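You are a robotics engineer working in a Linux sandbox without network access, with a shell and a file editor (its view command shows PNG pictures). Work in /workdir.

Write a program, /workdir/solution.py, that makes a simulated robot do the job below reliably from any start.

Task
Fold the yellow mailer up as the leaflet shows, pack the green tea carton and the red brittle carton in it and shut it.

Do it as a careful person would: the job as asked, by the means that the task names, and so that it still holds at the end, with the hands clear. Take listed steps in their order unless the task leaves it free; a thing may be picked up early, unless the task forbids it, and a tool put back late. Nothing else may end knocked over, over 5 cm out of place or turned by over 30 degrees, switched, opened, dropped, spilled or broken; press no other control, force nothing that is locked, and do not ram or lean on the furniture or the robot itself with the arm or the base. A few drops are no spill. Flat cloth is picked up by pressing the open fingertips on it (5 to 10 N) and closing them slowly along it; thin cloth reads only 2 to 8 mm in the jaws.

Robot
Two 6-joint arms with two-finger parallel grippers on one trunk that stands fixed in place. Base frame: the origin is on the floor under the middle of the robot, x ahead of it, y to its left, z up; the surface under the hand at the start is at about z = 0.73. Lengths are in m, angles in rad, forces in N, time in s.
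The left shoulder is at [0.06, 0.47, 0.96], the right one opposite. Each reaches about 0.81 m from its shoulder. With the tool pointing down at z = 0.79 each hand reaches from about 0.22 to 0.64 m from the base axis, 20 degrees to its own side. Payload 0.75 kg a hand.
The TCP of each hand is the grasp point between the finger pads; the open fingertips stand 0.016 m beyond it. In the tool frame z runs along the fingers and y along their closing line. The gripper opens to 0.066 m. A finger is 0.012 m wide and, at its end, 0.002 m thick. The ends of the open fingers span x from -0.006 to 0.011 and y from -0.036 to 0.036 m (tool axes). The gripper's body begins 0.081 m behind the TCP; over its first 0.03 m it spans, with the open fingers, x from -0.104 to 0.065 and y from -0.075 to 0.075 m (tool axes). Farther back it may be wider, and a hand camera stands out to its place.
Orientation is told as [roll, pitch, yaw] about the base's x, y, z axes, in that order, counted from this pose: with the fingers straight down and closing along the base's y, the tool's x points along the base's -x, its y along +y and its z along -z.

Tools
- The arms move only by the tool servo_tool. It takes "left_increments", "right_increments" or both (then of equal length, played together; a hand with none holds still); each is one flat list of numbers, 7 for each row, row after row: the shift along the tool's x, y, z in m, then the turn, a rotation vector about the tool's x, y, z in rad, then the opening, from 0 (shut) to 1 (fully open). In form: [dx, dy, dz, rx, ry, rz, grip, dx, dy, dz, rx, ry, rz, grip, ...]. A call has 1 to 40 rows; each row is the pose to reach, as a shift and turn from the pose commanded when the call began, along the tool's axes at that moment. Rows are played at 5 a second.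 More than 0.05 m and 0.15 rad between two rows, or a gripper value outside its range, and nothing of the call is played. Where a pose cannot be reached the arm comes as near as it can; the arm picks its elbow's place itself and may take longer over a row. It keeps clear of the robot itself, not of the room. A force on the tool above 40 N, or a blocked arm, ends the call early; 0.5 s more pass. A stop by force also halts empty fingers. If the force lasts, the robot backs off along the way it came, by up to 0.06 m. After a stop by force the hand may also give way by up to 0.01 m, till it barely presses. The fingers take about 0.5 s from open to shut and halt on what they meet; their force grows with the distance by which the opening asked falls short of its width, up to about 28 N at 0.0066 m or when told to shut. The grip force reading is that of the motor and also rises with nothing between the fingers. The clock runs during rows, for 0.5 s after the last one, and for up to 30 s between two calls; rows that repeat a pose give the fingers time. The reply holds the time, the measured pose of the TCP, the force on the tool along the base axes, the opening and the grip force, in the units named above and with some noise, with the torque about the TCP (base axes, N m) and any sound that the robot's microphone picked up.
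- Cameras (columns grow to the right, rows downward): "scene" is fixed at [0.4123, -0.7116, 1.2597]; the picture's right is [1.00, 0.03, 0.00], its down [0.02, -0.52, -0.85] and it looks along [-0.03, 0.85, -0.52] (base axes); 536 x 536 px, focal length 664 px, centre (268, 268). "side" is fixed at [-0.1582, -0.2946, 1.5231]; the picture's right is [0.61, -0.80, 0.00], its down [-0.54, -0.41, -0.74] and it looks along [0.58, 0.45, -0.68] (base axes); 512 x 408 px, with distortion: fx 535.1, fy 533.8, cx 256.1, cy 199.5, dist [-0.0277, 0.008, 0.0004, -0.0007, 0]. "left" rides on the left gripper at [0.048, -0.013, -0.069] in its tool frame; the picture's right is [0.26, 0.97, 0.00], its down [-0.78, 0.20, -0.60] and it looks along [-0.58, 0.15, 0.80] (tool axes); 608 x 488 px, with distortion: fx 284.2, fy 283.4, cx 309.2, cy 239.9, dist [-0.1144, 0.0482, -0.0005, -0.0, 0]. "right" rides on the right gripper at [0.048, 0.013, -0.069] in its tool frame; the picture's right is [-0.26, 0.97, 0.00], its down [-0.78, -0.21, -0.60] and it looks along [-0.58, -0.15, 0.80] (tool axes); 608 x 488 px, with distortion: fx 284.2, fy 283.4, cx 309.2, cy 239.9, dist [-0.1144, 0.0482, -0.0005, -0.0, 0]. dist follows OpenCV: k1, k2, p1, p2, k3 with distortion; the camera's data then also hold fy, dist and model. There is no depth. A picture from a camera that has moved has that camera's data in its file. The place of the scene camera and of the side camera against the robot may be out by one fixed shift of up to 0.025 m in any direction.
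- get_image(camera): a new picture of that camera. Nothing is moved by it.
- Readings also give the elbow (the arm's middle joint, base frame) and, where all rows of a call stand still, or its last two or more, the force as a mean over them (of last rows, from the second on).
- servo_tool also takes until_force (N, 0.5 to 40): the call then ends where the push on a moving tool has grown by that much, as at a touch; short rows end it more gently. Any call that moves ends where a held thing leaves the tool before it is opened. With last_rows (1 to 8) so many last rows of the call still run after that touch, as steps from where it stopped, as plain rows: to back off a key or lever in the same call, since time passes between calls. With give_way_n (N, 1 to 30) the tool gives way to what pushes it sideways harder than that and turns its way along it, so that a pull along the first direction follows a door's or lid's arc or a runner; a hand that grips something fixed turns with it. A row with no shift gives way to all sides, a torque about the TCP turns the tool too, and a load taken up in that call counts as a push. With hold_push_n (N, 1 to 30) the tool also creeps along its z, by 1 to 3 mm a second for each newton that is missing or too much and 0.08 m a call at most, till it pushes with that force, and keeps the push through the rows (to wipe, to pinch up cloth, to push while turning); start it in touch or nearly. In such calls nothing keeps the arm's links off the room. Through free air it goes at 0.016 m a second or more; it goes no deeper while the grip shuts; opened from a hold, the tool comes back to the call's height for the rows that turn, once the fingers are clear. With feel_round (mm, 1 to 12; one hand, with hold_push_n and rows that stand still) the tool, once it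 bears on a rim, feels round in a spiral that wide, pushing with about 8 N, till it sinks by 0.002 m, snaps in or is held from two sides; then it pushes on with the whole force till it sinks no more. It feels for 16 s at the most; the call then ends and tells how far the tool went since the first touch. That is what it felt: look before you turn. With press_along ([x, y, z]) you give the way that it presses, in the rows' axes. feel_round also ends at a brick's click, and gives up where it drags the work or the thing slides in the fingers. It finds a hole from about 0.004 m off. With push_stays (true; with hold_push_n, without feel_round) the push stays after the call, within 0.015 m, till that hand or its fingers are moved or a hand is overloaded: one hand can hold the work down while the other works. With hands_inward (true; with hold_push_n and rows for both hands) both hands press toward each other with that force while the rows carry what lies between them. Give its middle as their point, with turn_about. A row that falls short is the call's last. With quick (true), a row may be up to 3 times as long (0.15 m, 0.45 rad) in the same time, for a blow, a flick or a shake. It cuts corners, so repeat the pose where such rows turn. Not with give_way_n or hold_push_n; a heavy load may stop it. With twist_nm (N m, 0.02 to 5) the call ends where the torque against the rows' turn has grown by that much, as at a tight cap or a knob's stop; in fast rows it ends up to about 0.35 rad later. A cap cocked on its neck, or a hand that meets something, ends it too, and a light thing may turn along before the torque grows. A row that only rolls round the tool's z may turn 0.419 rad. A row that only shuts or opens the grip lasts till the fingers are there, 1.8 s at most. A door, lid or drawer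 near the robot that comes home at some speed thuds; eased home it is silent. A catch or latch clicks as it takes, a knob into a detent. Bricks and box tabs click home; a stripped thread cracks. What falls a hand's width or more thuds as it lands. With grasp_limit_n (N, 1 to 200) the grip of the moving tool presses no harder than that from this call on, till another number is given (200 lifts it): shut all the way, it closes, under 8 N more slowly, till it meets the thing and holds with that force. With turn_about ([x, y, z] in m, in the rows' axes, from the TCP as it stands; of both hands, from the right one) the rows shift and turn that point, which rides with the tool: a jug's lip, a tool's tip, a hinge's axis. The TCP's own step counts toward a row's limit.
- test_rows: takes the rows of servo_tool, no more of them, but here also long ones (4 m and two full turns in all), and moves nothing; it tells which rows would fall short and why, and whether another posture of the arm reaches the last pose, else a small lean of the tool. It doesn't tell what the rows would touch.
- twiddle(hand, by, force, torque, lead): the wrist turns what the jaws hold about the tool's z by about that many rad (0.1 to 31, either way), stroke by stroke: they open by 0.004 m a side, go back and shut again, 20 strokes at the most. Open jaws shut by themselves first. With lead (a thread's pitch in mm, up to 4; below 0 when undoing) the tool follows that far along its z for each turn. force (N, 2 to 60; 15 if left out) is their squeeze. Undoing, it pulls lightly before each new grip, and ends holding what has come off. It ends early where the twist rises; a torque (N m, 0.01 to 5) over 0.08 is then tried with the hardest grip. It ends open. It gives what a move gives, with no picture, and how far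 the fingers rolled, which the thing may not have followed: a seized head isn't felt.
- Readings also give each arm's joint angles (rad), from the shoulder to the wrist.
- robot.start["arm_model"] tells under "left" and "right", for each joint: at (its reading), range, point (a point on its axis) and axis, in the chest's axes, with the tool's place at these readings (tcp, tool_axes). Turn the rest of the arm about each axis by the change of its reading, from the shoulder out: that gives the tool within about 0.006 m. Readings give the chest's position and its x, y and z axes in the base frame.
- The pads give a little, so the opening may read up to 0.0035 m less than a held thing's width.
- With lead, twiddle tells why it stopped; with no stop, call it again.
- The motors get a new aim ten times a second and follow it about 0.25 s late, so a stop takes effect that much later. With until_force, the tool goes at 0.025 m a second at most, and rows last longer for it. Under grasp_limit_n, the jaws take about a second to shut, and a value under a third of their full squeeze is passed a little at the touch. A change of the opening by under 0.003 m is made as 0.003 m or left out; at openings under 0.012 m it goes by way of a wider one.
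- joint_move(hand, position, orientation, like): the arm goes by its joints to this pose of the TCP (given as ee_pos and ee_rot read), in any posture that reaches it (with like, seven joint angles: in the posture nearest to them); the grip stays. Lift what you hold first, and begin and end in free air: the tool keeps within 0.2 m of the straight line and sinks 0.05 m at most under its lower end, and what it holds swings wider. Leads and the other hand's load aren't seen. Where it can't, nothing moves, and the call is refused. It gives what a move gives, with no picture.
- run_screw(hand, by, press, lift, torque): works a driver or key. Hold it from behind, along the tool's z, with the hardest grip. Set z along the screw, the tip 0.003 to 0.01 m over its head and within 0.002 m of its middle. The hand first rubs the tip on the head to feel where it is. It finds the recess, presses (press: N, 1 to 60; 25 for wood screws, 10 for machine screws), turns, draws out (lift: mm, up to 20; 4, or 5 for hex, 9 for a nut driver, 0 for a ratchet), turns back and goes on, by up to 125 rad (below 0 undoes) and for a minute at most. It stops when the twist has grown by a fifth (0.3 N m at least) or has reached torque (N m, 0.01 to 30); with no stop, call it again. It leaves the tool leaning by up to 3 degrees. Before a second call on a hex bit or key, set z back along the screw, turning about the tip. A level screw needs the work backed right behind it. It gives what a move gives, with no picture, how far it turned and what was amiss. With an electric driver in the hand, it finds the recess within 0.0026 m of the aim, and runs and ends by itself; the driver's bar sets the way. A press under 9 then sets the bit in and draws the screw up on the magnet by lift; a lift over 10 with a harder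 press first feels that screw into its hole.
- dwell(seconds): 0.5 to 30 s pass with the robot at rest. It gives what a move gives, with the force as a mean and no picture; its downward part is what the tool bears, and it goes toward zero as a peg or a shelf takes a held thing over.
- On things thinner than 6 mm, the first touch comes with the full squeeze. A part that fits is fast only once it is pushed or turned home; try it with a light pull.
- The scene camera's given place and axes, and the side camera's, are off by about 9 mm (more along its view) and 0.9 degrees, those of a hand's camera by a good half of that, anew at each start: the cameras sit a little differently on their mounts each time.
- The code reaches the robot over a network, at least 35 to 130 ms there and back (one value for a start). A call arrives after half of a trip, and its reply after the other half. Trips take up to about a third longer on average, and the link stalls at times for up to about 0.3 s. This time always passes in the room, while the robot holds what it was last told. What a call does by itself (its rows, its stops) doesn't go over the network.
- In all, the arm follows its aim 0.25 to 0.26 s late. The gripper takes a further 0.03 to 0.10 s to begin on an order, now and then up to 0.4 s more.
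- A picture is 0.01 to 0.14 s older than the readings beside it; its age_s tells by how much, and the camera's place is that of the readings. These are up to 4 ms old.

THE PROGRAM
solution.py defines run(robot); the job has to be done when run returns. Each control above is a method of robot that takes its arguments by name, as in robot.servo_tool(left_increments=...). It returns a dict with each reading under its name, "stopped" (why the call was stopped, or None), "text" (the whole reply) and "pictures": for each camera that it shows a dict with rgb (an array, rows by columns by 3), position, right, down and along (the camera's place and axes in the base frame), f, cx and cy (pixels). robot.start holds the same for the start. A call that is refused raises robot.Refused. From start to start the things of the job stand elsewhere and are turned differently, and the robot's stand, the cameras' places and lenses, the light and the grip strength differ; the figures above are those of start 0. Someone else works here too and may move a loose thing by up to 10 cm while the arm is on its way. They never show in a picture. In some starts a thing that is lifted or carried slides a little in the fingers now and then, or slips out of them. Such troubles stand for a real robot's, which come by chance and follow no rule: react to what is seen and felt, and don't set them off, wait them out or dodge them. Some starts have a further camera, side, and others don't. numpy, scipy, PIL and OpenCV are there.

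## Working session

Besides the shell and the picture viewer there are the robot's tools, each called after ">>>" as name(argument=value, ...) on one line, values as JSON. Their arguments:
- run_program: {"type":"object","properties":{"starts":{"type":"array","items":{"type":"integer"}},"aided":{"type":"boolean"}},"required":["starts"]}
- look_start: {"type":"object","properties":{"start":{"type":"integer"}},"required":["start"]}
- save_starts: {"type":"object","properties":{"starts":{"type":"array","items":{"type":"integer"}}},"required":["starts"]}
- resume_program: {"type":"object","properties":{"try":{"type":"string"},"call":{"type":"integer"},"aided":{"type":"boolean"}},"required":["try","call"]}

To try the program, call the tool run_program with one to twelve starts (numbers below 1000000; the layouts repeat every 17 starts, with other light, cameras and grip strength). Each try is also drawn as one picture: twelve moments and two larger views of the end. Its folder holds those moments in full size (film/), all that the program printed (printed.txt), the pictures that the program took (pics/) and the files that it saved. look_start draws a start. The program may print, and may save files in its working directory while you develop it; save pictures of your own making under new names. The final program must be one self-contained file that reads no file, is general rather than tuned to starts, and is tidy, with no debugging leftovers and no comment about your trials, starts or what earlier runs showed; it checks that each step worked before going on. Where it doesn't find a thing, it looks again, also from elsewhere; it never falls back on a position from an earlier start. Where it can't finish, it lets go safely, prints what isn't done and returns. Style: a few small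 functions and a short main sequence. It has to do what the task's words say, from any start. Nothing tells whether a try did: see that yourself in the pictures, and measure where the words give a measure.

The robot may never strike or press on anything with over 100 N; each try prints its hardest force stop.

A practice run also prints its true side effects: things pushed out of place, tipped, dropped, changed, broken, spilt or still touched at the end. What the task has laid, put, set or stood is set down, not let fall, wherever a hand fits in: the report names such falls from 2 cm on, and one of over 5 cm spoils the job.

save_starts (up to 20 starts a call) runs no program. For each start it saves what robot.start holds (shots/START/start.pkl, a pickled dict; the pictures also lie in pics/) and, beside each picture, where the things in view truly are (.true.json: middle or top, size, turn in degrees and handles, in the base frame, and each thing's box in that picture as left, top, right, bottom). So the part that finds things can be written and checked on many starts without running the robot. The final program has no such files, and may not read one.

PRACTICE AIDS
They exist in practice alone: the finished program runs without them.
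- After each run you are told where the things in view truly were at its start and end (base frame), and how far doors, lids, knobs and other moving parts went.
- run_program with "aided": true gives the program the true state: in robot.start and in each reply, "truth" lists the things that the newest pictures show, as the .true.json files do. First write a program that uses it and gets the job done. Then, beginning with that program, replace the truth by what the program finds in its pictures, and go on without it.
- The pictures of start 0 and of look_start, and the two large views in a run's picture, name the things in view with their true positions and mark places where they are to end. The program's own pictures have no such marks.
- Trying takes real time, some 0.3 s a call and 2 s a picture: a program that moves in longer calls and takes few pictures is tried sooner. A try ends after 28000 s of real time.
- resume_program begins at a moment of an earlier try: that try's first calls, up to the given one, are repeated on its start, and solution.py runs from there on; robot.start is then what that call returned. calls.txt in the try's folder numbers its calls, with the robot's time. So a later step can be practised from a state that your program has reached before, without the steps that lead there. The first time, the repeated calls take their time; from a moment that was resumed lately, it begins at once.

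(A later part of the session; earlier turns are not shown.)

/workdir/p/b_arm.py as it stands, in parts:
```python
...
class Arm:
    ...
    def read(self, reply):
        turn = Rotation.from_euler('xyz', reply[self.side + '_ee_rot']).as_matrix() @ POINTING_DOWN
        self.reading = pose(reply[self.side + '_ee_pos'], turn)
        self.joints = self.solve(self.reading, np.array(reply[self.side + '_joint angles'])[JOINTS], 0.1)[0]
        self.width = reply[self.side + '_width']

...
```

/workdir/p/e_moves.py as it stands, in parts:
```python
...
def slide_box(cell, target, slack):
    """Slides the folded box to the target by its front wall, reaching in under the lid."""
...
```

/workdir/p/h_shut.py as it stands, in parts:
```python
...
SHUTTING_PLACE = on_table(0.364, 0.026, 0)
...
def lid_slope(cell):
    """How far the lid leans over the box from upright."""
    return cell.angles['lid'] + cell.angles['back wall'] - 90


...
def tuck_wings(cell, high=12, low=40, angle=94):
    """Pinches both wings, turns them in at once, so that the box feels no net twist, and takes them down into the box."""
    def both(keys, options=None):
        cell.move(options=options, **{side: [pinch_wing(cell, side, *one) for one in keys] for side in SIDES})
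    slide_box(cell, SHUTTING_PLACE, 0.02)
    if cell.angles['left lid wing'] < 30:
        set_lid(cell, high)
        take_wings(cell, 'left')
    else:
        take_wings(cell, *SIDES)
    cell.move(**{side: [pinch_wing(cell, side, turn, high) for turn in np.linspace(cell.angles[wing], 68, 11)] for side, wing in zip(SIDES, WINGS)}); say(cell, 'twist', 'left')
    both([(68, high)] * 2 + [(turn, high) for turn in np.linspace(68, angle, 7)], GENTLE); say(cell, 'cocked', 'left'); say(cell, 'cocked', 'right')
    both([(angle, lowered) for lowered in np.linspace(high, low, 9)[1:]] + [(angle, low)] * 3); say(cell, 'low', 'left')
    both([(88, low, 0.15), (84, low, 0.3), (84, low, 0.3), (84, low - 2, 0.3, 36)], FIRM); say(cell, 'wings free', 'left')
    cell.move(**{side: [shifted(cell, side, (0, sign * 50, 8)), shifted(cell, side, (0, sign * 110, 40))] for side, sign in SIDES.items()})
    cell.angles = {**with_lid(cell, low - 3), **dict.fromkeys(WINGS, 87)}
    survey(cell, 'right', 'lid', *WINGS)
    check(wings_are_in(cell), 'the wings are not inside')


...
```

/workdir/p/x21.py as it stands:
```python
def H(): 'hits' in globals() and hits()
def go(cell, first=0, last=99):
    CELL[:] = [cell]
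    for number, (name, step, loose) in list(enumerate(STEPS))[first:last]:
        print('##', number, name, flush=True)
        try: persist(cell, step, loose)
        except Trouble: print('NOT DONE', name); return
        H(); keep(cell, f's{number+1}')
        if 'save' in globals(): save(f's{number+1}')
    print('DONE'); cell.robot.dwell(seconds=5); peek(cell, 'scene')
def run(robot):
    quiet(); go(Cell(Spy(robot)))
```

```bash
cd /workdir && python3 - <<'E'
def sub(f, a, b):
    s = open(f).read(); assert s.count(a) == 1, (f, a, s.count(a)); open(f, 'w').write(s.replace(a, b))
sub('p/h_shut.py', "    slide_box(cell, SHUTTING_PLACE, 0.02)\n", "    if lid_slope(cell) < 15:\n        slide_box(cell, SHUTTING_PLACE, 0.012)\n")
E
awk '/^## 11/{on=1} on' /tmp/o.txt | cut -c1-150 | head -24; ./mkp p/x21.py
```

```text
## 11 fold the tuck flap
245 t432 pinch err 2,-1,3 w3 F -7,10,15 | 361,63 0 | 
250   SEE 216 0.63 368,29,0 moved 4,3,0 vs -2,0,0 TF 4(-0) LFE 81(89) LBE 77(89) LWT 105(90) LIW 73(89) RFE 82(89) RBE 79(89) RWT 96(89)
252 t443 pinched err -2,-1,0 w2 F -12,8,7 | 377,29 -1 tilt 2 | lid 10 TF -1.9
253 t448 twist err 0,0,3 w2 F -11,5,13 | 379,30 -1 tilt 1 | TF 112 LLW -10
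254 t454 tuck free err 0,0,0 w40 F 11,-6,-9 | 379,30 -1 | TF 58 LLW -1.0
259   SEE 187 0.65 376,31,-1 moved 8,2,-1 vs -2,1,0 TF 62(58) LFE 81(89) LBE 77(89) LWT 101(89) LIW 70(90) RFE 81(89) RBE 79(89) RWT 93(89) RIW 93(90)
   HITS LWT/l.f 8 FW/l.p f 13 lid/r.p f 10 RLW/r.p f 5 TF/l.p f 11 l.rail/LLW ~5mm LLW/l.f 1
## 12 shut the lid
260 t461 side pinch err 1,-1,1 w1 F -9,4,8 | 381,30 -0 | lid 4.5
261 t469 lid down err 2,0,2 w3 F 8,-2,-9 | 388,37 -3 | BW 91 lid 78 LWT 95 LIW 84 LLW -11 RWT 93 RIW 87 RLW -16
262 t473 lid up err 1,-1,2 w2 F -12,1,11 | 362,57 -13 tilt 3 | BW 81 lid 25 LWT 90 LIW 90 LLW 12 RWT 89 RIW 90 RLW -3.6
266   SEE 119 0.57 361,58,-13 moved -15,27,-12 vs -1,1,0 lid 24 TF 64(59) LFE 81(89) LBE 77(89) LOW 87 LWT 98(90) LIW 67(90) LLW 0(12) RFE 81(89) RBE 
267 t479 pinched err -1,1,0 w3 F -7,-9,4 | 360,60 -14 tilt 5 | lid 27 RLW -7.2
268 t481 handed err 0,0,0 w46 F -2,-2,-6 | 357,58 -14 tilt 9 | lid 31 LLW 1.6
269 t489 pinched err 0,0,0 w-2 F -12,8,5 | 312,19 12 tilt 19 | lid 43 RLW 15
Trouble: the wings are not in the fingers.
269 t489 TROUBLE  | 312,19 12 tilt 19 | 
281   SEE 101 0.59 320,13,17 moved -41,-45,30 vs -1,0,0 FW 91 lid 43 LFE 81(89) LBE 74(89) LOW 92(89) LWT 97(89) LIW 67(90) RFE 79(89) RBE 78(89) ROW 
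282 t509 pinch err 9,-19,26 w18 F 2,8,25 | 332,-36 15 | FW 85 BW 91 lid 88 TF 5.1 LWT 94 LIW 85 LLW -22 RWT 94 RIW 86 RLW -22
Trouble: the front wall is not in the fingers.
282 t509 TROUBLE  | 332,-36 15 | 
294   SEE 119 0.68 291,-2,7 moved -29,-15,-9 vs -2,0,0 FW 87(85) BW 92 lid 51 TF 33 LFE 81(89) LBE 74(89) LWT 97(91) LIW 67(88) LLW -6 RFE 78(89) RBE 
295 t527 pinch err 9,-15,25 w-2 F -3,16,31 | 299,-39 5 | FW 82 TF -3.2 LLW -25 RLW -25
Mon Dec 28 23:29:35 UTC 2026
```

>>> run_program(starts=[18,19,20,23,24,25,27,28,30,31,32,33], aided=true)

```text
start 18: the program ran to its end; ended at 800 s after 406 calls; force stops 1, the hardest at 46 N; side effects: none; picture: runs/050_start18/film.png
truly, at the start (base frame, m): yellow mailer middle [0.33, 0.088, 0.731], turned -81.0 degrees; green tea carton middle [0.539, 0.328, 0.739], turned 161.0 degrees; yellow mailer inside top [0.334, 0.088, 0.733], turned -81.0 degrees; red brittle carton middle [0.558, -0.118, 0.738], turned 147.0 degrees; green tea mat middle [0.377, -0.715, 0.732], turned -90.0 degrees; banded mug middle [0.389, -0.416, 0.77], turned 177.0 degrees; yellow mailer left wall top middle [0.305, 0.248, 0.731], turned to 0.0 degrees (shut 90.0, open 0.0); yellow mailer left outer wall middle [0.31, 0.212, 0.731], turned to -0.0 degrees (shut 90.0, open 0.0); yellow mailer left inner wall middle [0.299, 0.282, 0.731], turned to 0.0 degrees (shut 90.0, open 0.0); yellow mailer left back ear middle [0.399, 0.215, 0.731], turned to 0.0 degrees (shut 90.0, open 0.0); banded cup middle [0.282, -0.417, 0.762], turned 177.0 degrees; small mesh pot middle [0.515, -0.435, 0.774], turned 180.0 degrees; tea setting leaflet middle [0.673, -0.695, 0.863], turned -90.0 degrees; yellow mailer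 left front ear middle [0.225, 0.187, 0.731], turned to -0.0 degrees (shut 90.0, open 0.0); yellow mailer left lid wing middle [0.488, 0.22, 0.731], turned to -0.0 degrees (shut 90.0, open 0.0); yellow mailer back wall middle [0.418, 0.102, 0.731], turned to -0.0 degrees (shut 90.0, open 0.0)
truly, at the end (base frame, m): yellow mailer middle [0.251, 0.037, 0.731], turned -83.0 degrees; green tea carton middle [0.282, 0.046, 0.742], turned 97.0 degrees; yellow mailer inside top [0.255, 0.038, 0.733], turned -83.0 degrees; red brittle carton middle [0.284, 0.033, 0.76], turned 98.0 degrees; yellow mailer right lid wing middle [0.27, -0.045, 0.833], turned to 85.2 degrees (shut 90.0, open 0.0); yellow mailer right wall top middle [0.262, -0.052, 0.796], turned to 90.9 degrees (shut 90.0, open 0.0); yellow mailer lid middle [0.28, 0.041, 0.844], turned to 29.5 degrees (shut 90.0, open 0.0); yellow mailer right outer wall middle [0.263, -0.056, 0.764], turned to 89.6 degrees (shut 90.0, open 0.0); yellow mailer tuck flap middle [0.225, 0.034, 0.898], turned to 49.1 degrees (shut 90.0, open 0.0); yellow mailer right inner wall middle [0.262, -0.049, 0.764], turned to 88.5 degrees (shut 90.0, open 0.0); yellow mailer back wall middle [0.307, 0.044, 0.764], turned to 89.9 degrees (shut 90.0, open 0.0); yellow mailer left lid wing middle [0.249, 0.122, 0.833], turned to 84.8 degrees (shut 90.0, open 0.0); yellow mailer left wall top middle [0.239, 0.127, 0.796], turned to 94.6 degrees (shut 90.0, open 0.0); banded mug middle [0.389, -0.325, 0.77], turned -174.0 degrees; banded cup middle [0.282, -0.324, 0.762], turned -174.0 degrees; yellow mailer front wall middle [0.195, 0.03, 0.764], turned to 89.6 degrees (shut 90.0, open 0.0)
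truly, parts that move: yellow mailer left wall top turns from 90 (shut) to 0 (open) degrees: 0 at the start, 0 to 95.9 on the way, 94.6 at the end; yellow mailer left outer wall turns from 90 (shut) to 0 (open) degrees: -0 at the start, -0 to 90.4 on the way, 89.6 at the end; yellow mailer left inner wall turns from 90 (shut) to 0 (open) degrees: 0 at the start, 0 to 110.8 on the way, 84.7 at the end; yellow mailer left back ear turns from 90 (shut) to 0 (open) degrees: 0 at the start, -13.7 to 150.3 on the way, 89.5 at the end; yellow mailer left front ear turns from 90 (shut) to 0 (open) degrees: -0 at the start, -29.4 to 150.7 on the way, 89.5 at the end; yellow mailer left lid wing turns from 90 (shut) to 0 (open) degrees: -0 at the start, -23.7 to 88.2 on the way, 84.8 at the end; yellow mailer back wall turns from 90 (shut) to 0 (open) degrees: -0 at the start, -0 to 142.7 on the way, 89.9 at the end; yellow mailer right wall top turns from 90 (shut) to 0 (open) degrees: 0 at the start, -0.5 to 99.3 on the way, 90.9 at the end

start 19: the program ran to its end; ended at 300 s after 215 calls; force stops 1, the hardest at 46 N; side effects: none; picture: runs/050_start19/film.png
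truly, at the start (base frame, m): yellow mailer middle [0.352, 0.161, 0.731], turned -71.0 degrees; green tea carton middle [0.316, 0.508, 0.739], turned -63.0 degrees; yellow mailer inside top [0.356, 0.162, 0.733], turned -71.0 degrees; red brittle carton middle [0.522, -0.137, 0.738], turned 7.0 degrees; banded mug middle [0.389, -0.416, 0.77], turned 177.0 degrees; green tea mat middle [0.377, -0.715, 0.732], turned -90.0 degrees; small mesh pot middle [0.515, -0.435, 0.774], turned -180.0 degrees; banded cup middle [0.282, -0.416, 0.762], turned 177.0 degrees; yellow mailer left back ear middle [0.398, 0.298, 0.731], turned to 0.0 degrees (shut 90.0, open 0.0); yellow mailer left wall top middle [0.3, 0.314, 0.731], turned to 0.0 degrees (shut 90.0, open 0.0); yellow mailer left outer wall middle [0.311, 0.28, 0.731], turned to -0.0 degrees (shut 90.0, open 0.0); yellow mailer left inner wall middle [0.288, 0.347, 0.731], turned to 0.0 degrees (shut 90.0, open 0.0); cup tray middle [0.34, -0.37, 0.738], turned -90.0 degrees; yellow mailer left lid wing middle [0.485, 0.319, 0.731], turned to -0.0 degrees (shut 90.0, open 0.0); banded mug middle [0.389, -0.324, 0.77], turned -174.0 degrees; tea setting leaflet middle [0.674, -0.695, 0.863], turned -90.0 degrees
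truly, at the end (base frame, m): yellow mailer middle [0.378, 0.121, 0.731], turned -86.0 degrees; green tea carton middle [0.316, 0.508, 0.739], turned -63.0 degrees; yellow mailer inside top [0.382, 0.122, 0.733], turned -86.0 degrees; red brittle carton middle [0.565, -0.142, 0.738], turned 0.0 degrees; yellow mailer left inner wall middle [0.364, 0.318, 0.732], turned to -0.0 degrees (shut 90.0, open 0.0); yellow mailer left lid wing middle [0.503, 0.236, 0.824], turned to 15.5 degrees (shut 90.0, open 0.0); yellow mailer left wall top middle [0.366, 0.283, 0.732], turned to 0.0 degrees (shut 90.0, open 0.0); yellow mailer right inner wall middle [0.393, -0.075, 0.732], turned to 0.0 degrees (shut 90.0, open 0.0); yellow mailer left outer wall middle [0.369, 0.247, 0.732], turned to 0.0 degrees (shut 90.0, open 0.0); yellow mailer right wall top middle [0.39, -0.04, 0.732], turned to 0.2 degrees (shut 90.0, open 0.0); yellow mailer left back ear middle [0.447, 0.242, 0.754], turned to -0.0 degrees (shut 90.0, open 0.0); yellow mailer right outer wall middle [0.388, -0.004, 0.732], turned to 0.0 degrees (shut 90.0, open 0.0); yellow mailer left front ear middle [0.282, 0.23, 0.732], turned to -0.0 degrees (shut 90.0, open 0.0); yellow mailer right front ear middle [0.299, 0.0, 0.732], turned to 0.8 degrees (shut 90.0, open 0.0); yellow mailer right back ear middle [0.464, 0.012, 0.755], turned to 1.2 degrees (shut 90.0, open 0.0); yellow mailer right lid wing middle [0.524, 0.026, 0.82], turned to -1.4 degrees (shut 90.0, open 0.0)
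truly, parts that move: yellow mailer left back ear turns from 90 (shut) to 0 (open) degrees: 0 at the start, 0 to 0 on the way, -0 at the end; yellow mailer left wall top turns from 90 (shut) to 0 (open) degrees: 0 at the start, -0.2 to 0.1 on the way, 0 at the end; yellow mailer left outer wall turns from 90 (shut) to 0 (open) degrees: -0 at the start, -0 to 0.5 on the way, 0 at the end; yellow mailer left inner wall turns from 90 (shut) to 0 (open) degrees: 0 at the start, -0.2 to 0 on the way, -0 at the end; yellow mailer left lid wing turns from 90 (shut) to 0 (open) degrees: -0 at the start, -0 to 36.6 on the way, 15.5 at the end; yellow mailer right inner wall turns from 90 (shut) to 0 (open) degrees: 0 at the start, 0 to 0 on the way, 0 at the end; yellow mailer right wall top turns from 90 (shut) to 0 (open) degrees: 0 at the start, 0 to 0.2 on the way, 0.2 at the end; yellow mailer right outer wall turns from 90 (shut) to 0 (open) degrees: -0 at the start, -0 to 3.3 on the way, 0 at the end

start 20: the program ran to its end; ended at 541 s after 285 calls; force stops 0; side effects: none; picture: runs/050_start20/film.png
truly, at the start (base frame, m): yellow mailer middle [0.303, 0.122, 0.731], turned -88.0 degrees; green tea carton middle [0.513, 0.45, 0.739], turned 78.0 degrees; yellow mailer inside top [0.307, 0.123, 0.733], turned -88.0 degrees; red brittle carton middle [0.407, -0.177, 0.738], turned 84.0 degrees; yellow mailer right outer wall middle [0.307, -0.004, 0.731], turned to -0.0 degrees (shut 90.0, open 0.0); yellow mailer right back ear middle [0.394, 0.01, 0.731], turned to 0.0 degrees (shut 90.0, open 0.0); yellow mailer right wall top middle [0.308, -0.039, 0.731], turned to 0.0 degrees (shut 90.0, open 0.0); yellow mailer right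 inner wall middle [0.309, -0.075, 0.731], turned to 0.0 degrees (shut 90.0, open 0.0); yellow mailer right front ear middle [0.219, 0.005, 0.731], turned to -0.0 degrees (shut 90.0, open 0.0); yellow mailer right lid wing middle [0.483, 0.022, 0.731], turned to 0.0 degrees (shut 90.0, open 0.0); yellow mailer left back ear middle [0.387, 0.24, 0.731], turned to 0.0 degrees (shut 90.0, open 0.0); yellow mailer back wall middle [0.392, 0.125, 0.731], turned to -0.0 degrees (shut 90.0, open 0.0); yellow mailer left wall top middle [0.297, 0.284, 0.731], turned to 0.0 degrees (shut 90.0, open 0.0); yellow mailer left outer wall middle [0.299, 0.248, 0.731], turned to -0.0 degrees (shut 90.0, open 0.0); yellow mailer left inner wall middle [0.296, 0.319, 0.731], turned to 0.0 degrees (shut 90.0, open 0.0); yellow mailer left lid wing middle [0.476, 0.234, 0.731], turned to -0.0 degrees (shut 90.0, open 0.0)
truly, at the end (base frame, m): yellow mailer middle [0.362, -0.159, 0.731], turned 74.0 degrees; green tea carton middle [0.359, 0.069, 0.739], turned 92.0 degrees; yellow mailer inside top [0.359, -0.158, 0.733], turned 74.0 degrees; red brittle carton middle [0.439, -0.211, 0.738], turned -115.0 degrees; yellow mailer tuck flap middle [0.314, -0.145, 0.935], turned to 1.3 degrees (shut 90.0, open 0.0); yellow mailer lid middle [0.311, -0.144, 0.851], turned to 1.0 degrees (shut 90.0, open 0.0); yellow mailer right lid wing middle [0.34, -0.042, 0.852], turned to -1.3 degrees (shut 90.0, open 0.0); yellow mailer right wall top middle [0.388, -0.072, 0.797], turned to 89.6 degrees (shut 90.0, open 0.0); yellow mailer left lid wing middle [0.284, -0.247, 0.851], turned to 6.5 degrees (shut 90.0, open 0.0); yellow mailer back wall middle [0.309, -0.143, 0.764], turned to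 90.9 degrees (shut 90.0, open 0.0); yellow mailer right inner wall middle [0.387, -0.076, 0.765], turned to 89.8 degrees (shut 90.0, open 0.0); yellow mailer right outer wall middle [0.389, -0.069, 0.764], turned to 89.6 degrees (shut 90.0, open 0.0); yellow mailer left wall top middle [0.337, -0.246, 0.797], turned to 88.4 degrees (shut 90.0, open 0.0); yellow mailer front wall middle [0.417, -0.175, 0.764], turned to 90.1 degrees (shut 90.0, open 0.0); yellow mailer left inner wall middle [0.338, -0.242, 0.765], turned to 90.9 degrees (shut 90.0, open 0.0); yellow mailer left outer wall middle [0.336, -0.249, 0.764], turned to 89.6 degrees (shut 90.0, open 0.0)
truly, parts that move: yellow mailer right outer wall turns from 90 (shut) to 0 (open) degrees: -0 at the start, -0 to 90.4 on the way, 89.6 at the end; yellow mailer right back ear turns from 90 (shut) to 0 (open) degrees: 0 at the start, -8.3 to 154.5 on the way, 89.5 at the end; yellow mailer right wall top turns from 90 (shut) to 0 (open) degrees: 0 at the start, -0.5 to 89.7 on the way, 89.6 at the end; yellow mailer right inner wall turns from 90 (shut) to 0 (open) degrees: 0 at the start, 0 to 110.9 on the way, 89.8 at the end; yellow mailer right front ear turns from 90 (shut) to 0 (open) degrees: -0 at the start, -44 to 151.4 on the way, 89.5 at the end; yellow mailer right lid wing turns from 90 (shut) to 0 (open) degrees: 0 at the start, -3.9 to 0 on the way, -1.3 at the end; yellow mailer left back ear turns from 90 (shut) to 0 (open) degrees: 0 at the start, -8.3 to 159.7 on the way, 89.5 at the end; yellow mailer back wall turns from 90 (shut) to 0 (open) degrees: -0 at the start, -0 to 140.2 on the way, 90.9 at the end

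start 23: the program ran to its end; ended at 551 s after 330 calls; force stops 0; side effects: none; picture: runs/050_start23/film.png
truly, at the start (base frame, m): yellow mailer middle [0.368, 0.155, 0.731], turned -58.0 degrees; green tea carton middle [0.313, 0.523, 0.739], turned 59.0 degrees; yellow mailer inside top [0.371, 0.157, 0.733], turned -58.0 degrees; red brittle carton middle [0.352, -0.151, 0.738], turned 157.0 degrees; yellow mailer right front ear middle [0.355, 0.011, 0.731], turned to -0.0 degrees (shut 90.0, open 0.0); yellow mailer right outer wall middle [0.435, 0.048, 0.731], turned to -0.0 degrees (shut 90.0, open 0.0); yellow mailer right wall top middle [0.454, 0.018, 0.731], turned to 0.0 degrees (shut 90.0, open 0.0); yellow mailer front wall middle [0.293, 0.108, 0.731], turned to 0.0 degrees (shut 90.0, open 0.0); yellow mailer right inner wall middle [0.473, -0.012, 0.731], turned to 0.0 degrees (shut 90.0, open 0.0); yellow mailer right back ear middle [0.503, 0.104, 0.731], turned to 0.0 degrees (shut 90.0, open 0.0); yellow mailer back wall middle [0.443, 0.202, 0.731], turned to -0.0 degrees (shut 90.0, open 0.0); yellow mailer left back ear middle [0.381, 0.299, 0.731], turned to 0.0 degrees (shut 90.0, open 0.0); yellow mailer left inner wall middle [0.263, 0.322, 0.731], turned to 0.0 degrees (shut 90.0, open 0.0); yellow mailer left wall top middle [0.282, 0.292, 0.731], turned to 0.0 degrees (shut 90.0, open 0.0); yellow mailer left front ear middle [0.232, 0.206, 0.731], turned to -0.0 degrees (shut 90.0, open 0.0); yellow mailer left outer wall middle [0.301, 0.261, 0.731], turned to -0.0 degrees (shut 90.0, open 0.0)
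truly, at the end (base frame, m): yellow mailer middle [0.359, 0.058, 0.731], turned -90.0 degrees; green tea carton middle [0.356, 0.058, 0.742], turned -91.0 degrees; yellow mailer inside top [0.363, 0.058, 0.733], turned -90.0 degrees; red brittle carton middle [0.327, -0.116, 0.738], turned -90.0 degrees; yellow mailer right lid wing middle [0.419, -0.048, 0.852], turned to -1.0 degrees (shut 90.0, open 0.0); yellow mailer right wall top middle [0.358, -0.032, 0.797], turned to 89.9 degrees (shut 90.0, open 0.0); yellow mailer left lid wing middle [0.419, 0.164, 0.852], turned to 0.3 degrees (shut 90.0, open 0.0); yellow mailer right outer wall middle [0.358, -0.035, 0.764], turned to 89.6 degrees (shut 90.0, open 0.0); yellow mailer tuck flap middle [0.422, 0.058, 0.935], turned to 0.0 degrees (shut 90.0, open 0.0); yellow mailer lid middle [0.419, 0.058, 0.851], turned to -1.4 degrees (shut 90.0, open 0.0); yellow mailer left wall top middle [0.359, 0.149, 0.797], turned to 87.4 degrees (shut 90.0, open 0.0); banded cup middle [0.332, -0.274, 0.762], turned -174.0 degrees; yellow mailer left outer wall middle [0.359, 0.152, 0.764], turned to 89.6 degrees (shut 90.0, open 0.0); banded mug middle [0.439, -0.275, 0.77], turned -174.0 degrees; yellow mailer left front ear middle [0.327, 0.149, 0.763], turned to 89.5 degrees (shut 90.0, open 0.0); yellow mailer left inner wall middle [0.359, 0.145, 0.765], turned to 92.0 degrees (shut 90.0, open 0.0)
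truly, parts that move: yellow mailer right front ear turns from 90 (shut) to 0 (open) degrees: -0 at the start, -39 to 151.4 on the way, 89.5 at the end; yellow mailer right outer wall turns from 90 (shut) to 0 (open) degrees: -0 at the start, -0 to 90.4 on the way, 89.6 at the end; yellow mailer right wall top turns from 90 (shut) to 0 (open) degrees: 0 at the start, -0.4 to 89.9 on the way, 89.9 at the end; yellow mailer front wall turns from 90 (shut) to 0 (open) degrees: 0 at the start, 0 to 149.8 on the way, 89 at the end; yellow mailer right inner wall turns from 90 (shut) to 0 (open) degrees: 0 at the start, 0 to 107.2 on the way, 89.5 at the end; yellow mailer right back ear turns from 90 (shut) to 0 (open) degrees: 0 at the start, -6.9 to 151.6 on the way, 89.5 at the end; yellow mailer back wall turns from 90 (shut) to 0 (open) degrees: -0 at the start, -0 to 139.5 on the way, 88.9 at the end; yellow mailer left back ear turns from 90 (shut) to 0 (open) degrees: 0 at the start, -6.9 to 157.4 on the way, 89.5 at the end

start 24: the program ran to its end; ended at 656 s after 323 calls; force stops 0; side effects: none; picture: runs/050_start24/film.png
truly, at the start (base frame, m): yellow mailer middle [0.402, 0.142, 0.731], turned -75.0 degrees; green tea carton middle [0.455, 0.462, 0.739], turned 60.0 degrees; yellow mailer inside top [0.406, 0.143, 0.733], turned -75.0 degrees; red brittle carton middle [0.383, -0.189, 0.738], turned -31.0 degrees; yellow mailer right front ear middle [0.348, 0.008, 0.731], turned to -0.0 degrees (shut 90.0, open 0.0); yellow mailer front wall middle [0.317, 0.118, 0.731], turned to 0.0 degrees (shut 90.0, open 0.0); yellow mailer right outer wall middle [0.436, 0.02, 0.731], turned to -0.0 degrees (shut 90.0,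 open 0.0); yellow mailer right wall top middle [0.445, -0.014, 0.731], turned to 0.0 degrees (shut 90.0, open 0.0); yellow mailer left inner wall middle [0.35, 0.332, 0.731], turned to 0.0 degrees (shut 90.0, open 0.0); yellow mailer right inner wall middle [0.455, -0.048, 0.731], turned to 0.0 degrees (shut 90.0, open 0.0); yellow mailer left wall top middle [0.359, 0.298, 0.731], turned to 0.0 degrees (shut 90.0, open 0.0); yellow mailer left outer wall middle [0.369, 0.263, 0.731], turned to -0.0 degrees (shut 90.0, open 0.0); yellow mailer left front ear middle [0.287, 0.229, 0.731], turned to -0.0 degrees (shut 90.0, open 0.0); yellow mailer left back ear middle [0.456, 0.276, 0.731], turned to 0.0 degrees (shut 90.0, open 0.0); yellow mailer right back ear middle [0.517, 0.054, 0.731], turned to 0.0 degrees (shut 90.0, open 0.0); yellow mailer left lid wing middle [0.544, 0.291, 0.731], turned to -0.0 degrees (shut 90.0, open 0.0)
truly, at the end (base frame, m): yellow mailer middle [0.379, 0.034, 0.731], turned -91.0 degrees; yellow mailer left wall top middle [0.381, 0.124, 0.796], turned to 94.2 degrees (shut 90.0, open 0.0); yellow mailer right wall top middle [0.377, -0.056, 0.796], turned to 93.8 degrees (shut 90.0, open 0.0); yellow mailer left lid wing middle [0.38, 0.116, 0.773], turned to 89.0 degrees (shut 90.0, open 0.0); yellow mailer left outer wall middle [0.381, 0.127, 0.764], turned to 89.6 degrees (shut 90.0, open 0.0); yellow mailer right lid wing middle [0.377, -0.049, 0.773], turned to 89.0 degrees (shut 90.0, open 0.0); yellow mailer right outer wall middle [0.377, -0.06, 0.764], turned to 89.6 degrees (shut 90.0, open 0.0); yellow mailer left inner wall middle [0.381, 0.12, 0.764], turned to 85.1 degrees (shut 90.0, open 0.0); yellow mailer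 right inner wall middle [0.377, -0.052, 0.764], turned to 85.5 degrees (shut 90.0, open 0.0); banded cup middle [0.382, -0.324, 0.762], turned -174.0 degrees; yellow mailer lid middle [0.379, 0.034, 0.797], turned to 88.2 degrees (shut 90.0, open 0.0); banded mug middle [0.489, -0.325, 0.77], turned -174.0 degrees; yellow mailer tuck flap middle [0.325, 0.035, 0.769], turned to 91.4 degrees (shut 90.0, open 0.0); yellow mailer front wall middle [0.322, 0.035, 0.764], turned to 89.2 degrees (shut 90.0, open 0.0); yellow mailer back wall middle [0.435, 0.033, 0.764], turned to 91.2 degrees (shut 90.0, open 0.0); cup tray middle [0.44, -0.37, 0.738], turned -90.0 degrees
truly, parts that move: yellow mailer right front ear turns from 90 (shut) to 0 (open) degrees: -0 at the start, -45.8 to 153.6 on the way, 89.5 at the end; yellow mailer front wall turns from 90 (shut) to 0 (open) degrees: 0 at the start, 0 to 151.5 on the way, 89.2 at the end; yellow mailer right outer wall turns from 90 (shut) to 0 (open) degrees: -0 at the start, -0 to 90.4 on the way, 89.6 at the end; yellow mailer right wall top turns from 90 (shut) to 0 (open) degrees: 0 at the start, -0.5 to 93.9 on the way, 93.8 at the end; yellow mailer left inner wall turns from 90 (shut) to 0 (open) degrees: 0 at the start, 0 to 109.1 on the way, 85.1 at the end; yellow mailer right inner wall turns from 90 (shut) to 0 (open) degrees: 0 at the start, 0 to 109 on the way, 85.5 at the end; yellow mailer left wall top turns from 90 (shut) to 0 (open) degrees: 0 at the start, 0 to 95.8 on the way, 94.2 at the end; yellow mailer left outer wall turns from 90 (shut) to 0 (open) degrees: -0 at the start, -0.4 to 90.4 on the way, 89.6 at the end

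start 25: the program ran to its end; ended at 601 s after 364 calls; force stops 0; side effects: none; picture: runs/050_start25/film.png
truly, at the start (base frame, m): yellow mailer middle [0.325, 0.131, 0.731], turned -118.0 degrees; green tea carton middle [0.439, 0.429, 0.739], turned 14.0 degrees; yellow mailer inside top [0.329, 0.129, 0.733], turned -118.0 degrees; red brittle carton middle [0.325, -0.198, 0.738], turned 170.0 degrees; yellow mailer right back ear middle [0.35, -0.012, 0.731], turned to 0.0 degrees (shut 90.0, open 0.0); yellow mailer right lid wing middle [0.433, -0.045, 0.731], turned to 0.0 degrees (shut 90.0, open 0.0); yellow mailer right outer wall middle [0.267, 0.019, 0.731], turned to -0.0 degrees (shut 90.0, open 0.0); yellow mailer right wall top middle [0.25, -0.013, 0.731], turned to 0.0 degrees (shut 90.0, open 0.0); yellow mailer right inner wall middle [0.234, -0.044, 0.731], turned to 0.0 degrees (shut 90.0, open 0.0); yellow mailer back wall middle [0.404, 0.089, 0.731], turned to -0.0 degrees (shut 90.0, open 0.0); yellow mailer left inner wall middle [0.417, 0.305, 0.731], turned to 0.0 degrees (shut 90.0, open 0.0); yellow mailer lid middle [0.482, 0.049, 0.731], turned to -0.0 degrees (shut 90.0, open 0.0); yellow mailer left wall top middle [0.401, 0.274, 0.731], turned to 0.0 degrees (shut 90.0, open 0.0); yellow mailer right front ear middle [0.194, 0.07, 0.731], turned to -0.0 degrees (shut 90.0, open 0.0); yellow mailer left front ear middle [0.301, 0.273, 0.731], turned to -0.0 degrees (shut 90.0, open 0.0); yellow mailer left outer wall middle [0.384, 0.242, 0.731], turned to -0.0 degrees (shut 90.0, open 0.0)
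truly, at the end (base frame, m): yellow mailer middle [0.353, 0.065, 0.731], turned -91.0 degrees; green tea carton middle [0.345, 0.066, 0.742], turned -93.0 degrees; yellow mailer inside top [0.357, 0.065, 0.733], turned -91.0 degrees; red brittle carton middle [0.329, -0.114, 0.738], turned -90.0 degrees; yellow mailer right lid wing middle [0.412, -0.042, 0.852], turned to -1.0 degrees (shut 90.0, open 0.0); yellow mailer right wall top middle [0.351, -0.025, 0.797], turned to 89.9 degrees (shut 90.0, open 0.0); yellow mailer left lid wing middle [0.425, 0.167, 0.851], turned to -26.0 degrees (shut 90.0, open 0.0); yellow mailer right outer wall middle [0.351, -0.029, 0.764], turned to 89.6 degrees (shut 90.0, open 0.0); yellow mailer tuck flap middle [0.416, 0.064, 0.935], turned to 0.0 degrees (shut 90.0, open 0.0); yellow mailer right inner wall middle [0.351, -0.021, 0.765], turned to 89.5 degrees (shut 90.0, open 0.0); yellow mailer lid middle [0.413, 0.064, 0.851], turned to -1.4 degrees (shut 90.0, open 0.0); yellow mailer left wall top middle [0.354, 0.155, 0.797], turned to 88.7 degrees (shut 90.0, open 0.0); yellow mailer left outer wall middle [0.354, 0.158, 0.764], turned to 89.6 degrees (shut 90.0, open 0.0); yellow mailer left front ear middle [0.322, 0.156, 0.763], turned to 89.5 degrees (shut 90.0, open 0.0); yellow mailer left inner wall middle [0.354, 0.151, 0.765], turned to 90.7 degrees (shut 90.0, open 0.0); yellow mailer left back ear middle [0.386, 0.155, 0.763], turned to 89.5 degrees (shut 90.0, open 0.0)
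truly, parts that move: yellow mailer right back ear turns from 90 (shut) to 0 (open) degrees: 0 at the start, -8.3 to 162.1 on the way, 89.5 at the end; yellow mailer right lid wing turns from 90 (shut) to 0 (open) degrees: 0 at the start, -7.8 to 0 on the way, -1 at the end; yellow mailer right outer wall turns from 90 (shut) to 0 (open) degrees: -0 at the start, -0 to 90.4 on the way, 89.6 at the end; yellow mailer right wall top turns from 90 (shut) to 0 (open) degrees: 0 at the start, -0.5 to 90 on the way, 89.9 at the end; yellow mailer right inner wall turns from 90 (shut) to 0 (open) degrees: 0 at the start, 0 to 109.5 on the way, 89.5 at the end; yellow mailer back wall turns from 90 (shut) to 0 (open) degrees: -0 at the start, -0 to 140.2 on the way, 88.9 at the end; yellow mailer left inner wall turns from 90 (shut) to 0 (open) degrees: 0 at the start, 0 to 107.6 on the way, 90.7 at the end; yellow mailer lid turns from 90 (shut) to 0 (open) degrees: -0 at the start, -5 to 5.4 on the way, -1.4 at the end

start 27: the program ran to its end; ended at 729 s after 356 calls; force stops 1, the hardest at 40 N; side effects: none; picture: runs/050_start27/film.png
truly, at the start (base frame, m): yellow mailer middle [0.296, 0.143, 0.731], turned -65.0 degrees; green tea carton middle [0.415, 0.477, 0.739], turned -19.0 degrees; yellow mailer inside top [0.299, 0.145, 0.733], turned -65.0 degrees; red brittle carton middle [0.532, -0.111, 0.738], turned 18.0 degrees; banded mug middle [0.389, -0.416, 0.77], turned 177.0 degrees; green tea mat middle [0.377, -0.715, 0.732], turned -90.0 degrees; small mesh pot middle [0.515, -0.435, 0.774], turned -180.0 degrees; banded cup middle [0.282, -0.416, 0.762], turned 177.0 degrees; yellow mailer left lid wing middle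 [0.412, 0.313, 0.731], turned to -0.0 degrees (shut 90.0, open 0.0); cup tray middle [0.34, -0.37, 0.738], turned -90.0 degrees; yellow mailer left back ear middle [0.328, 0.284, 0.731], turned to 0.0 degrees (shut 90.0, open 0.0); tea setting leaflet middle [0.674, -0.695, 0.863], turned -90.0 degrees; banded mug middle [0.389, -0.324, 0.77], turned -174.0 degrees; yellow mailer left inner wall middle [0.214, 0.323, 0.731], turned to 0.0 degrees (shut 90.0, open 0.0); yellow mailer left wall top middle [0.228, 0.291, 0.731], turned to 0.0 degrees (shut 90.0, open 0.0); brass spoon middle [0.49, -0.32, 0.744], turned -90.0 degrees
truly, at the end (base frame, m): yellow mailer middle [0.364, 0.028, 0.732], turned -88.0 degrees; yellow mailer right wall top middle [0.368, -0.062, 0.796], turned to 93.5 degrees (shut 90.0, open 0.0); yellow mailer left wall top middle [0.361, 0.118, 0.796], turned to 94.8 degrees (shut 90.0, open 0.0); yellow mailer right outer wall middle [0.368, -0.066, 0.764], turned to 89.6 degrees (shut 90.0, open 0.0); yellow mailer right lid wing middle [0.368, -0.055, 0.772], turned to 89.0 degrees (shut 90.0, open 0.0); yellow mailer left outer wall middle [0.361, 0.121, 0.764], turned to 89.6 degrees (shut 90.0, open 0.0); yellow mailer left lid wing middle [0.362, 0.11, 0.772], turned to 89.0 degrees (shut 90.0, open 0.0); yellow mailer right inner wall middle [0.368, -0.058, 0.764], turned to 85.8 degrees (shut 90.0, open 0.0); yellow mailer left inner wall middle [0.361, 0.114, 0.764], turned to 84.6 degrees (shut 90.0, open 0.0); banded mug middle [0.389, -0.324, 0.77], turned -174.0 degrees; banded cup middle [0.282, -0.324, 0.762], turned -174.0 degrees; yellow mailer lid middle [0.365, 0.028, 0.796], turned to 88.8 degrees (shut 90.0, open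 0.0); yellow mailer tuck flap middle [0.311, 0.026, 0.767], turned to 90.8 degrees (shut 90.0, open 0.0); yellow mailer front wall middle [0.308, 0.026, 0.764], turned to 89.2 degrees (shut 90.0, open 0.0); yellow mailer back wall middle [0.42, 0.03, 0.764], turned to 91.2 degrees (shut 90.0, open 0.0); brass spoon middle [0.49, -0.32, 0.744], turned -90.0 degrees
truly, parts that move: yellow mailer left lid wing turns from 90 (shut) to 0 (open) degrees: -0 at the start, -25.4 to 90.2 on the way, 89 at the end; yellow mailer left back ear turns from 90 (shut) to 0 (open) degrees: 0 at the start, -6.5 to 159.5 on the way, 89.5 at the end; yellow mailer left inner wall turns from 90 (shut) to 0 (open) degrees: 0 at the start, 0 to 108.5 on the way, 84.6 at the end; yellow mailer left wall top turns from 90 (shut) to 0 (open) degrees: 0 at the start, 0 to 95.9 on the way, 94.8 at the end; yellow mailer right wall top turns from 90 (shut) to 0 (open) degrees: 0 at the start, -0.4 to 93.5 on the way, 93.5 at the end; yellow mailer right inner wall turns from 90 (shut) to 0 (open) degrees: 0 at the start, 0 to 110.5 on the way, 85.8 at the end; yellow mailer right outer wall turns from 90 (shut) to 0 (open) degrees: -0 at the start, -0 to 90.4 on the way, 89.6 at the end; yellow mailer right front ear turns from 90 (shut) to 0 (open) degrees: -0 at the start, -55.2 to 150.5 on the way, 89.5 at the end

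start 28: the program ran to its end; ended at 636 s after 294 calls; force stops 0; side effects: none; picture: runs/050_start28/film.png
truly, at the start (base frame, m): yellow mailer middle [0.36, 0.16, 0.731], turned -87.0 degrees; green tea carton middle [0.399, 0.466, 0.739], turned -153.0 degrees; yellow mailer inside top [0.364, 0.16, 0.733], turned -87.0 degrees; red brittle carton middle [0.463, -0.096, 0.738], turned 91.0 degrees; yellow mailer right front ear middle [0.278, 0.041, 0.731], turned to -0.0 degrees (shut 90.0, open 0.0); yellow mailer right outer wall middle [0.366, 0.034, 0.731], turned to -0.0 degrees (shut 90.0, open 0.0); yellow mailer right wall top middle [0.368, -0.002, 0.731], turned to 0.0 degrees (shut 90.0, open 0.0); yellow mailer right inner wall middle [0.37, -0.037, 0.731], turned to 0.0 degrees (shut 90.0, open 0.0); yellow mailer left inner wall middle [0.35, 0.357, 0.731], turned to 0.0 degrees (shut 90.0, open 0.0); yellow mailer left wall top middle [0.352, 0.322, 0.731], turned to 0.0 degrees (shut 90.0, open 0.0); yellow mailer front wall middle [0.271, 0.155, 0.731], turned to 0.0 degrees (shut 90.0, open 0.0); yellow mailer left outer wall middle [0.354, 0.286, 0.731], turned to -0.0 degrees (shut 90.0, open 0.0); yellow mailer right back ear middle [0.453, 0.049, 0.731], turned to 0.0 degrees (shut 90.0, open 0.0); yellow mailer left back ear middle [0.442, 0.279, 0.731], turned to 0.0 degrees (shut 90.0, open 0.0); yellow mailer left front ear middle [0.267, 0.27, 0.731], turned to -0.0 degrees (shut 90.0, open 0.0); yellow mailer back wall middle [0.449, 0.164, 0.731], turned to -0.0 degrees (shut 90.0, open 0.0)
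truly, at the end (base frame, m): yellow mailer middle [0.374, 0.036, 0.731], turned -90.0 degrees; green tea carton middle [0.372, 0.045, 0.742], turned -89.0 degrees; yellow mailer inside top [0.378, 0.036, 0.733], turned -90.0 degrees; red brittle carton middle [0.359, 0.034, 0.76], turned 89.0 degrees; yellow mailer right wall top middle [0.374, -0.054, 0.796], turned to 94.8 degrees (shut 90.0, open 0.0); yellow mailer left wall top middle [0.375, 0.126, 0.796], turned to 94.4 degrees (shut 90.0, open 0.0); yellow mailer right outer wall middle [0.374, -0.058, 0.764], turned to 89.6 degrees (shut 90.0, open 0.0); yellow mailer right lid wing middle [0.375, -0.047, 0.771], turned to 88.2 degrees (shut 90.0, open 0.0); yellow mailer left outer wall middle [0.375, 0.129, 0.764], turned to 89.6 degrees (shut 90.0, open 0.0); yellow mailer right front ear middle [0.342, -0.054, 0.763], turned to 89.5 degrees (shut 90.0, open 0.0); yellow mailer right inner wall middle [0.374, -0.051, 0.764], turned to 85.4 degrees (shut 90.0, open 0.0); yellow mailer left lid wing middle [0.376, 0.118, 0.771], turned to 89.0 degrees (shut 90.0, open 0.0); yellow mailer left inner wall middle [0.375, 0.122, 0.764], turned to 84.9 degrees (shut 90.0, open 0.0); yellow mailer left front ear middle [0.343, 0.126, 0.763], turned to 89.5 degrees (shut 90.0, open 0.0); yellow mailer right back ear middle [0.405, -0.054, 0.762], turned to 89.5 degrees (shut 90.0, open 0.0); yellow mailer left back ear middle [0.405, 0.126, 0.762], turned to 89.5 degrees (shut 90.0, open 0.0)
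truly, parts that move: yellow mailer right front ear turns from 90 (shut) to 0 (open) degrees: -0 at the start, -61.9 to 153.1 on the way, 89.5 at the end; yellow mailer right outer wall turns from 90 (shut) to 0 (open) degrees: -0 at the start, -0 to 90.4 on the way, 89.6 at the end; yellow mailer right wall top turns from 90 (shut) to 0 (open) degrees: 0 at the start, -0.5 to 95.2 on the way, 94.8 at the end; yellow mailer right inner wall turns from 90 (shut) to 0 (open) degrees: 0 at the start, 0 to 108.6 on the way, 85.4 at the end; yellow mailer left inner wall turns from 90 (shut) to 0 (open) degrees: 0 at the start, 0 to 109.6 on the way, 84.9 at the end; yellow mailer left wall top turns from 90 (shut) to 0 (open) degrees: 0 at the start, 0 to 95.9 on the way, 94.4 at the end; yellow mailer front wall turns from 90 (shut) to 0 (open) degrees: 0 at the start, 0 to 156.1 on the way, 89.2 at the end; yellow mailer left outer wall turns from 90 (shut) to 0 (open) degrees: -0 at the start, -0.2 to 90.5 on the way, 89.6 at the end

start 30: the program ran to its end; ended at 694 s after 363 calls; force stops 0; side effects: none; picture: runs/050_start30/film.png
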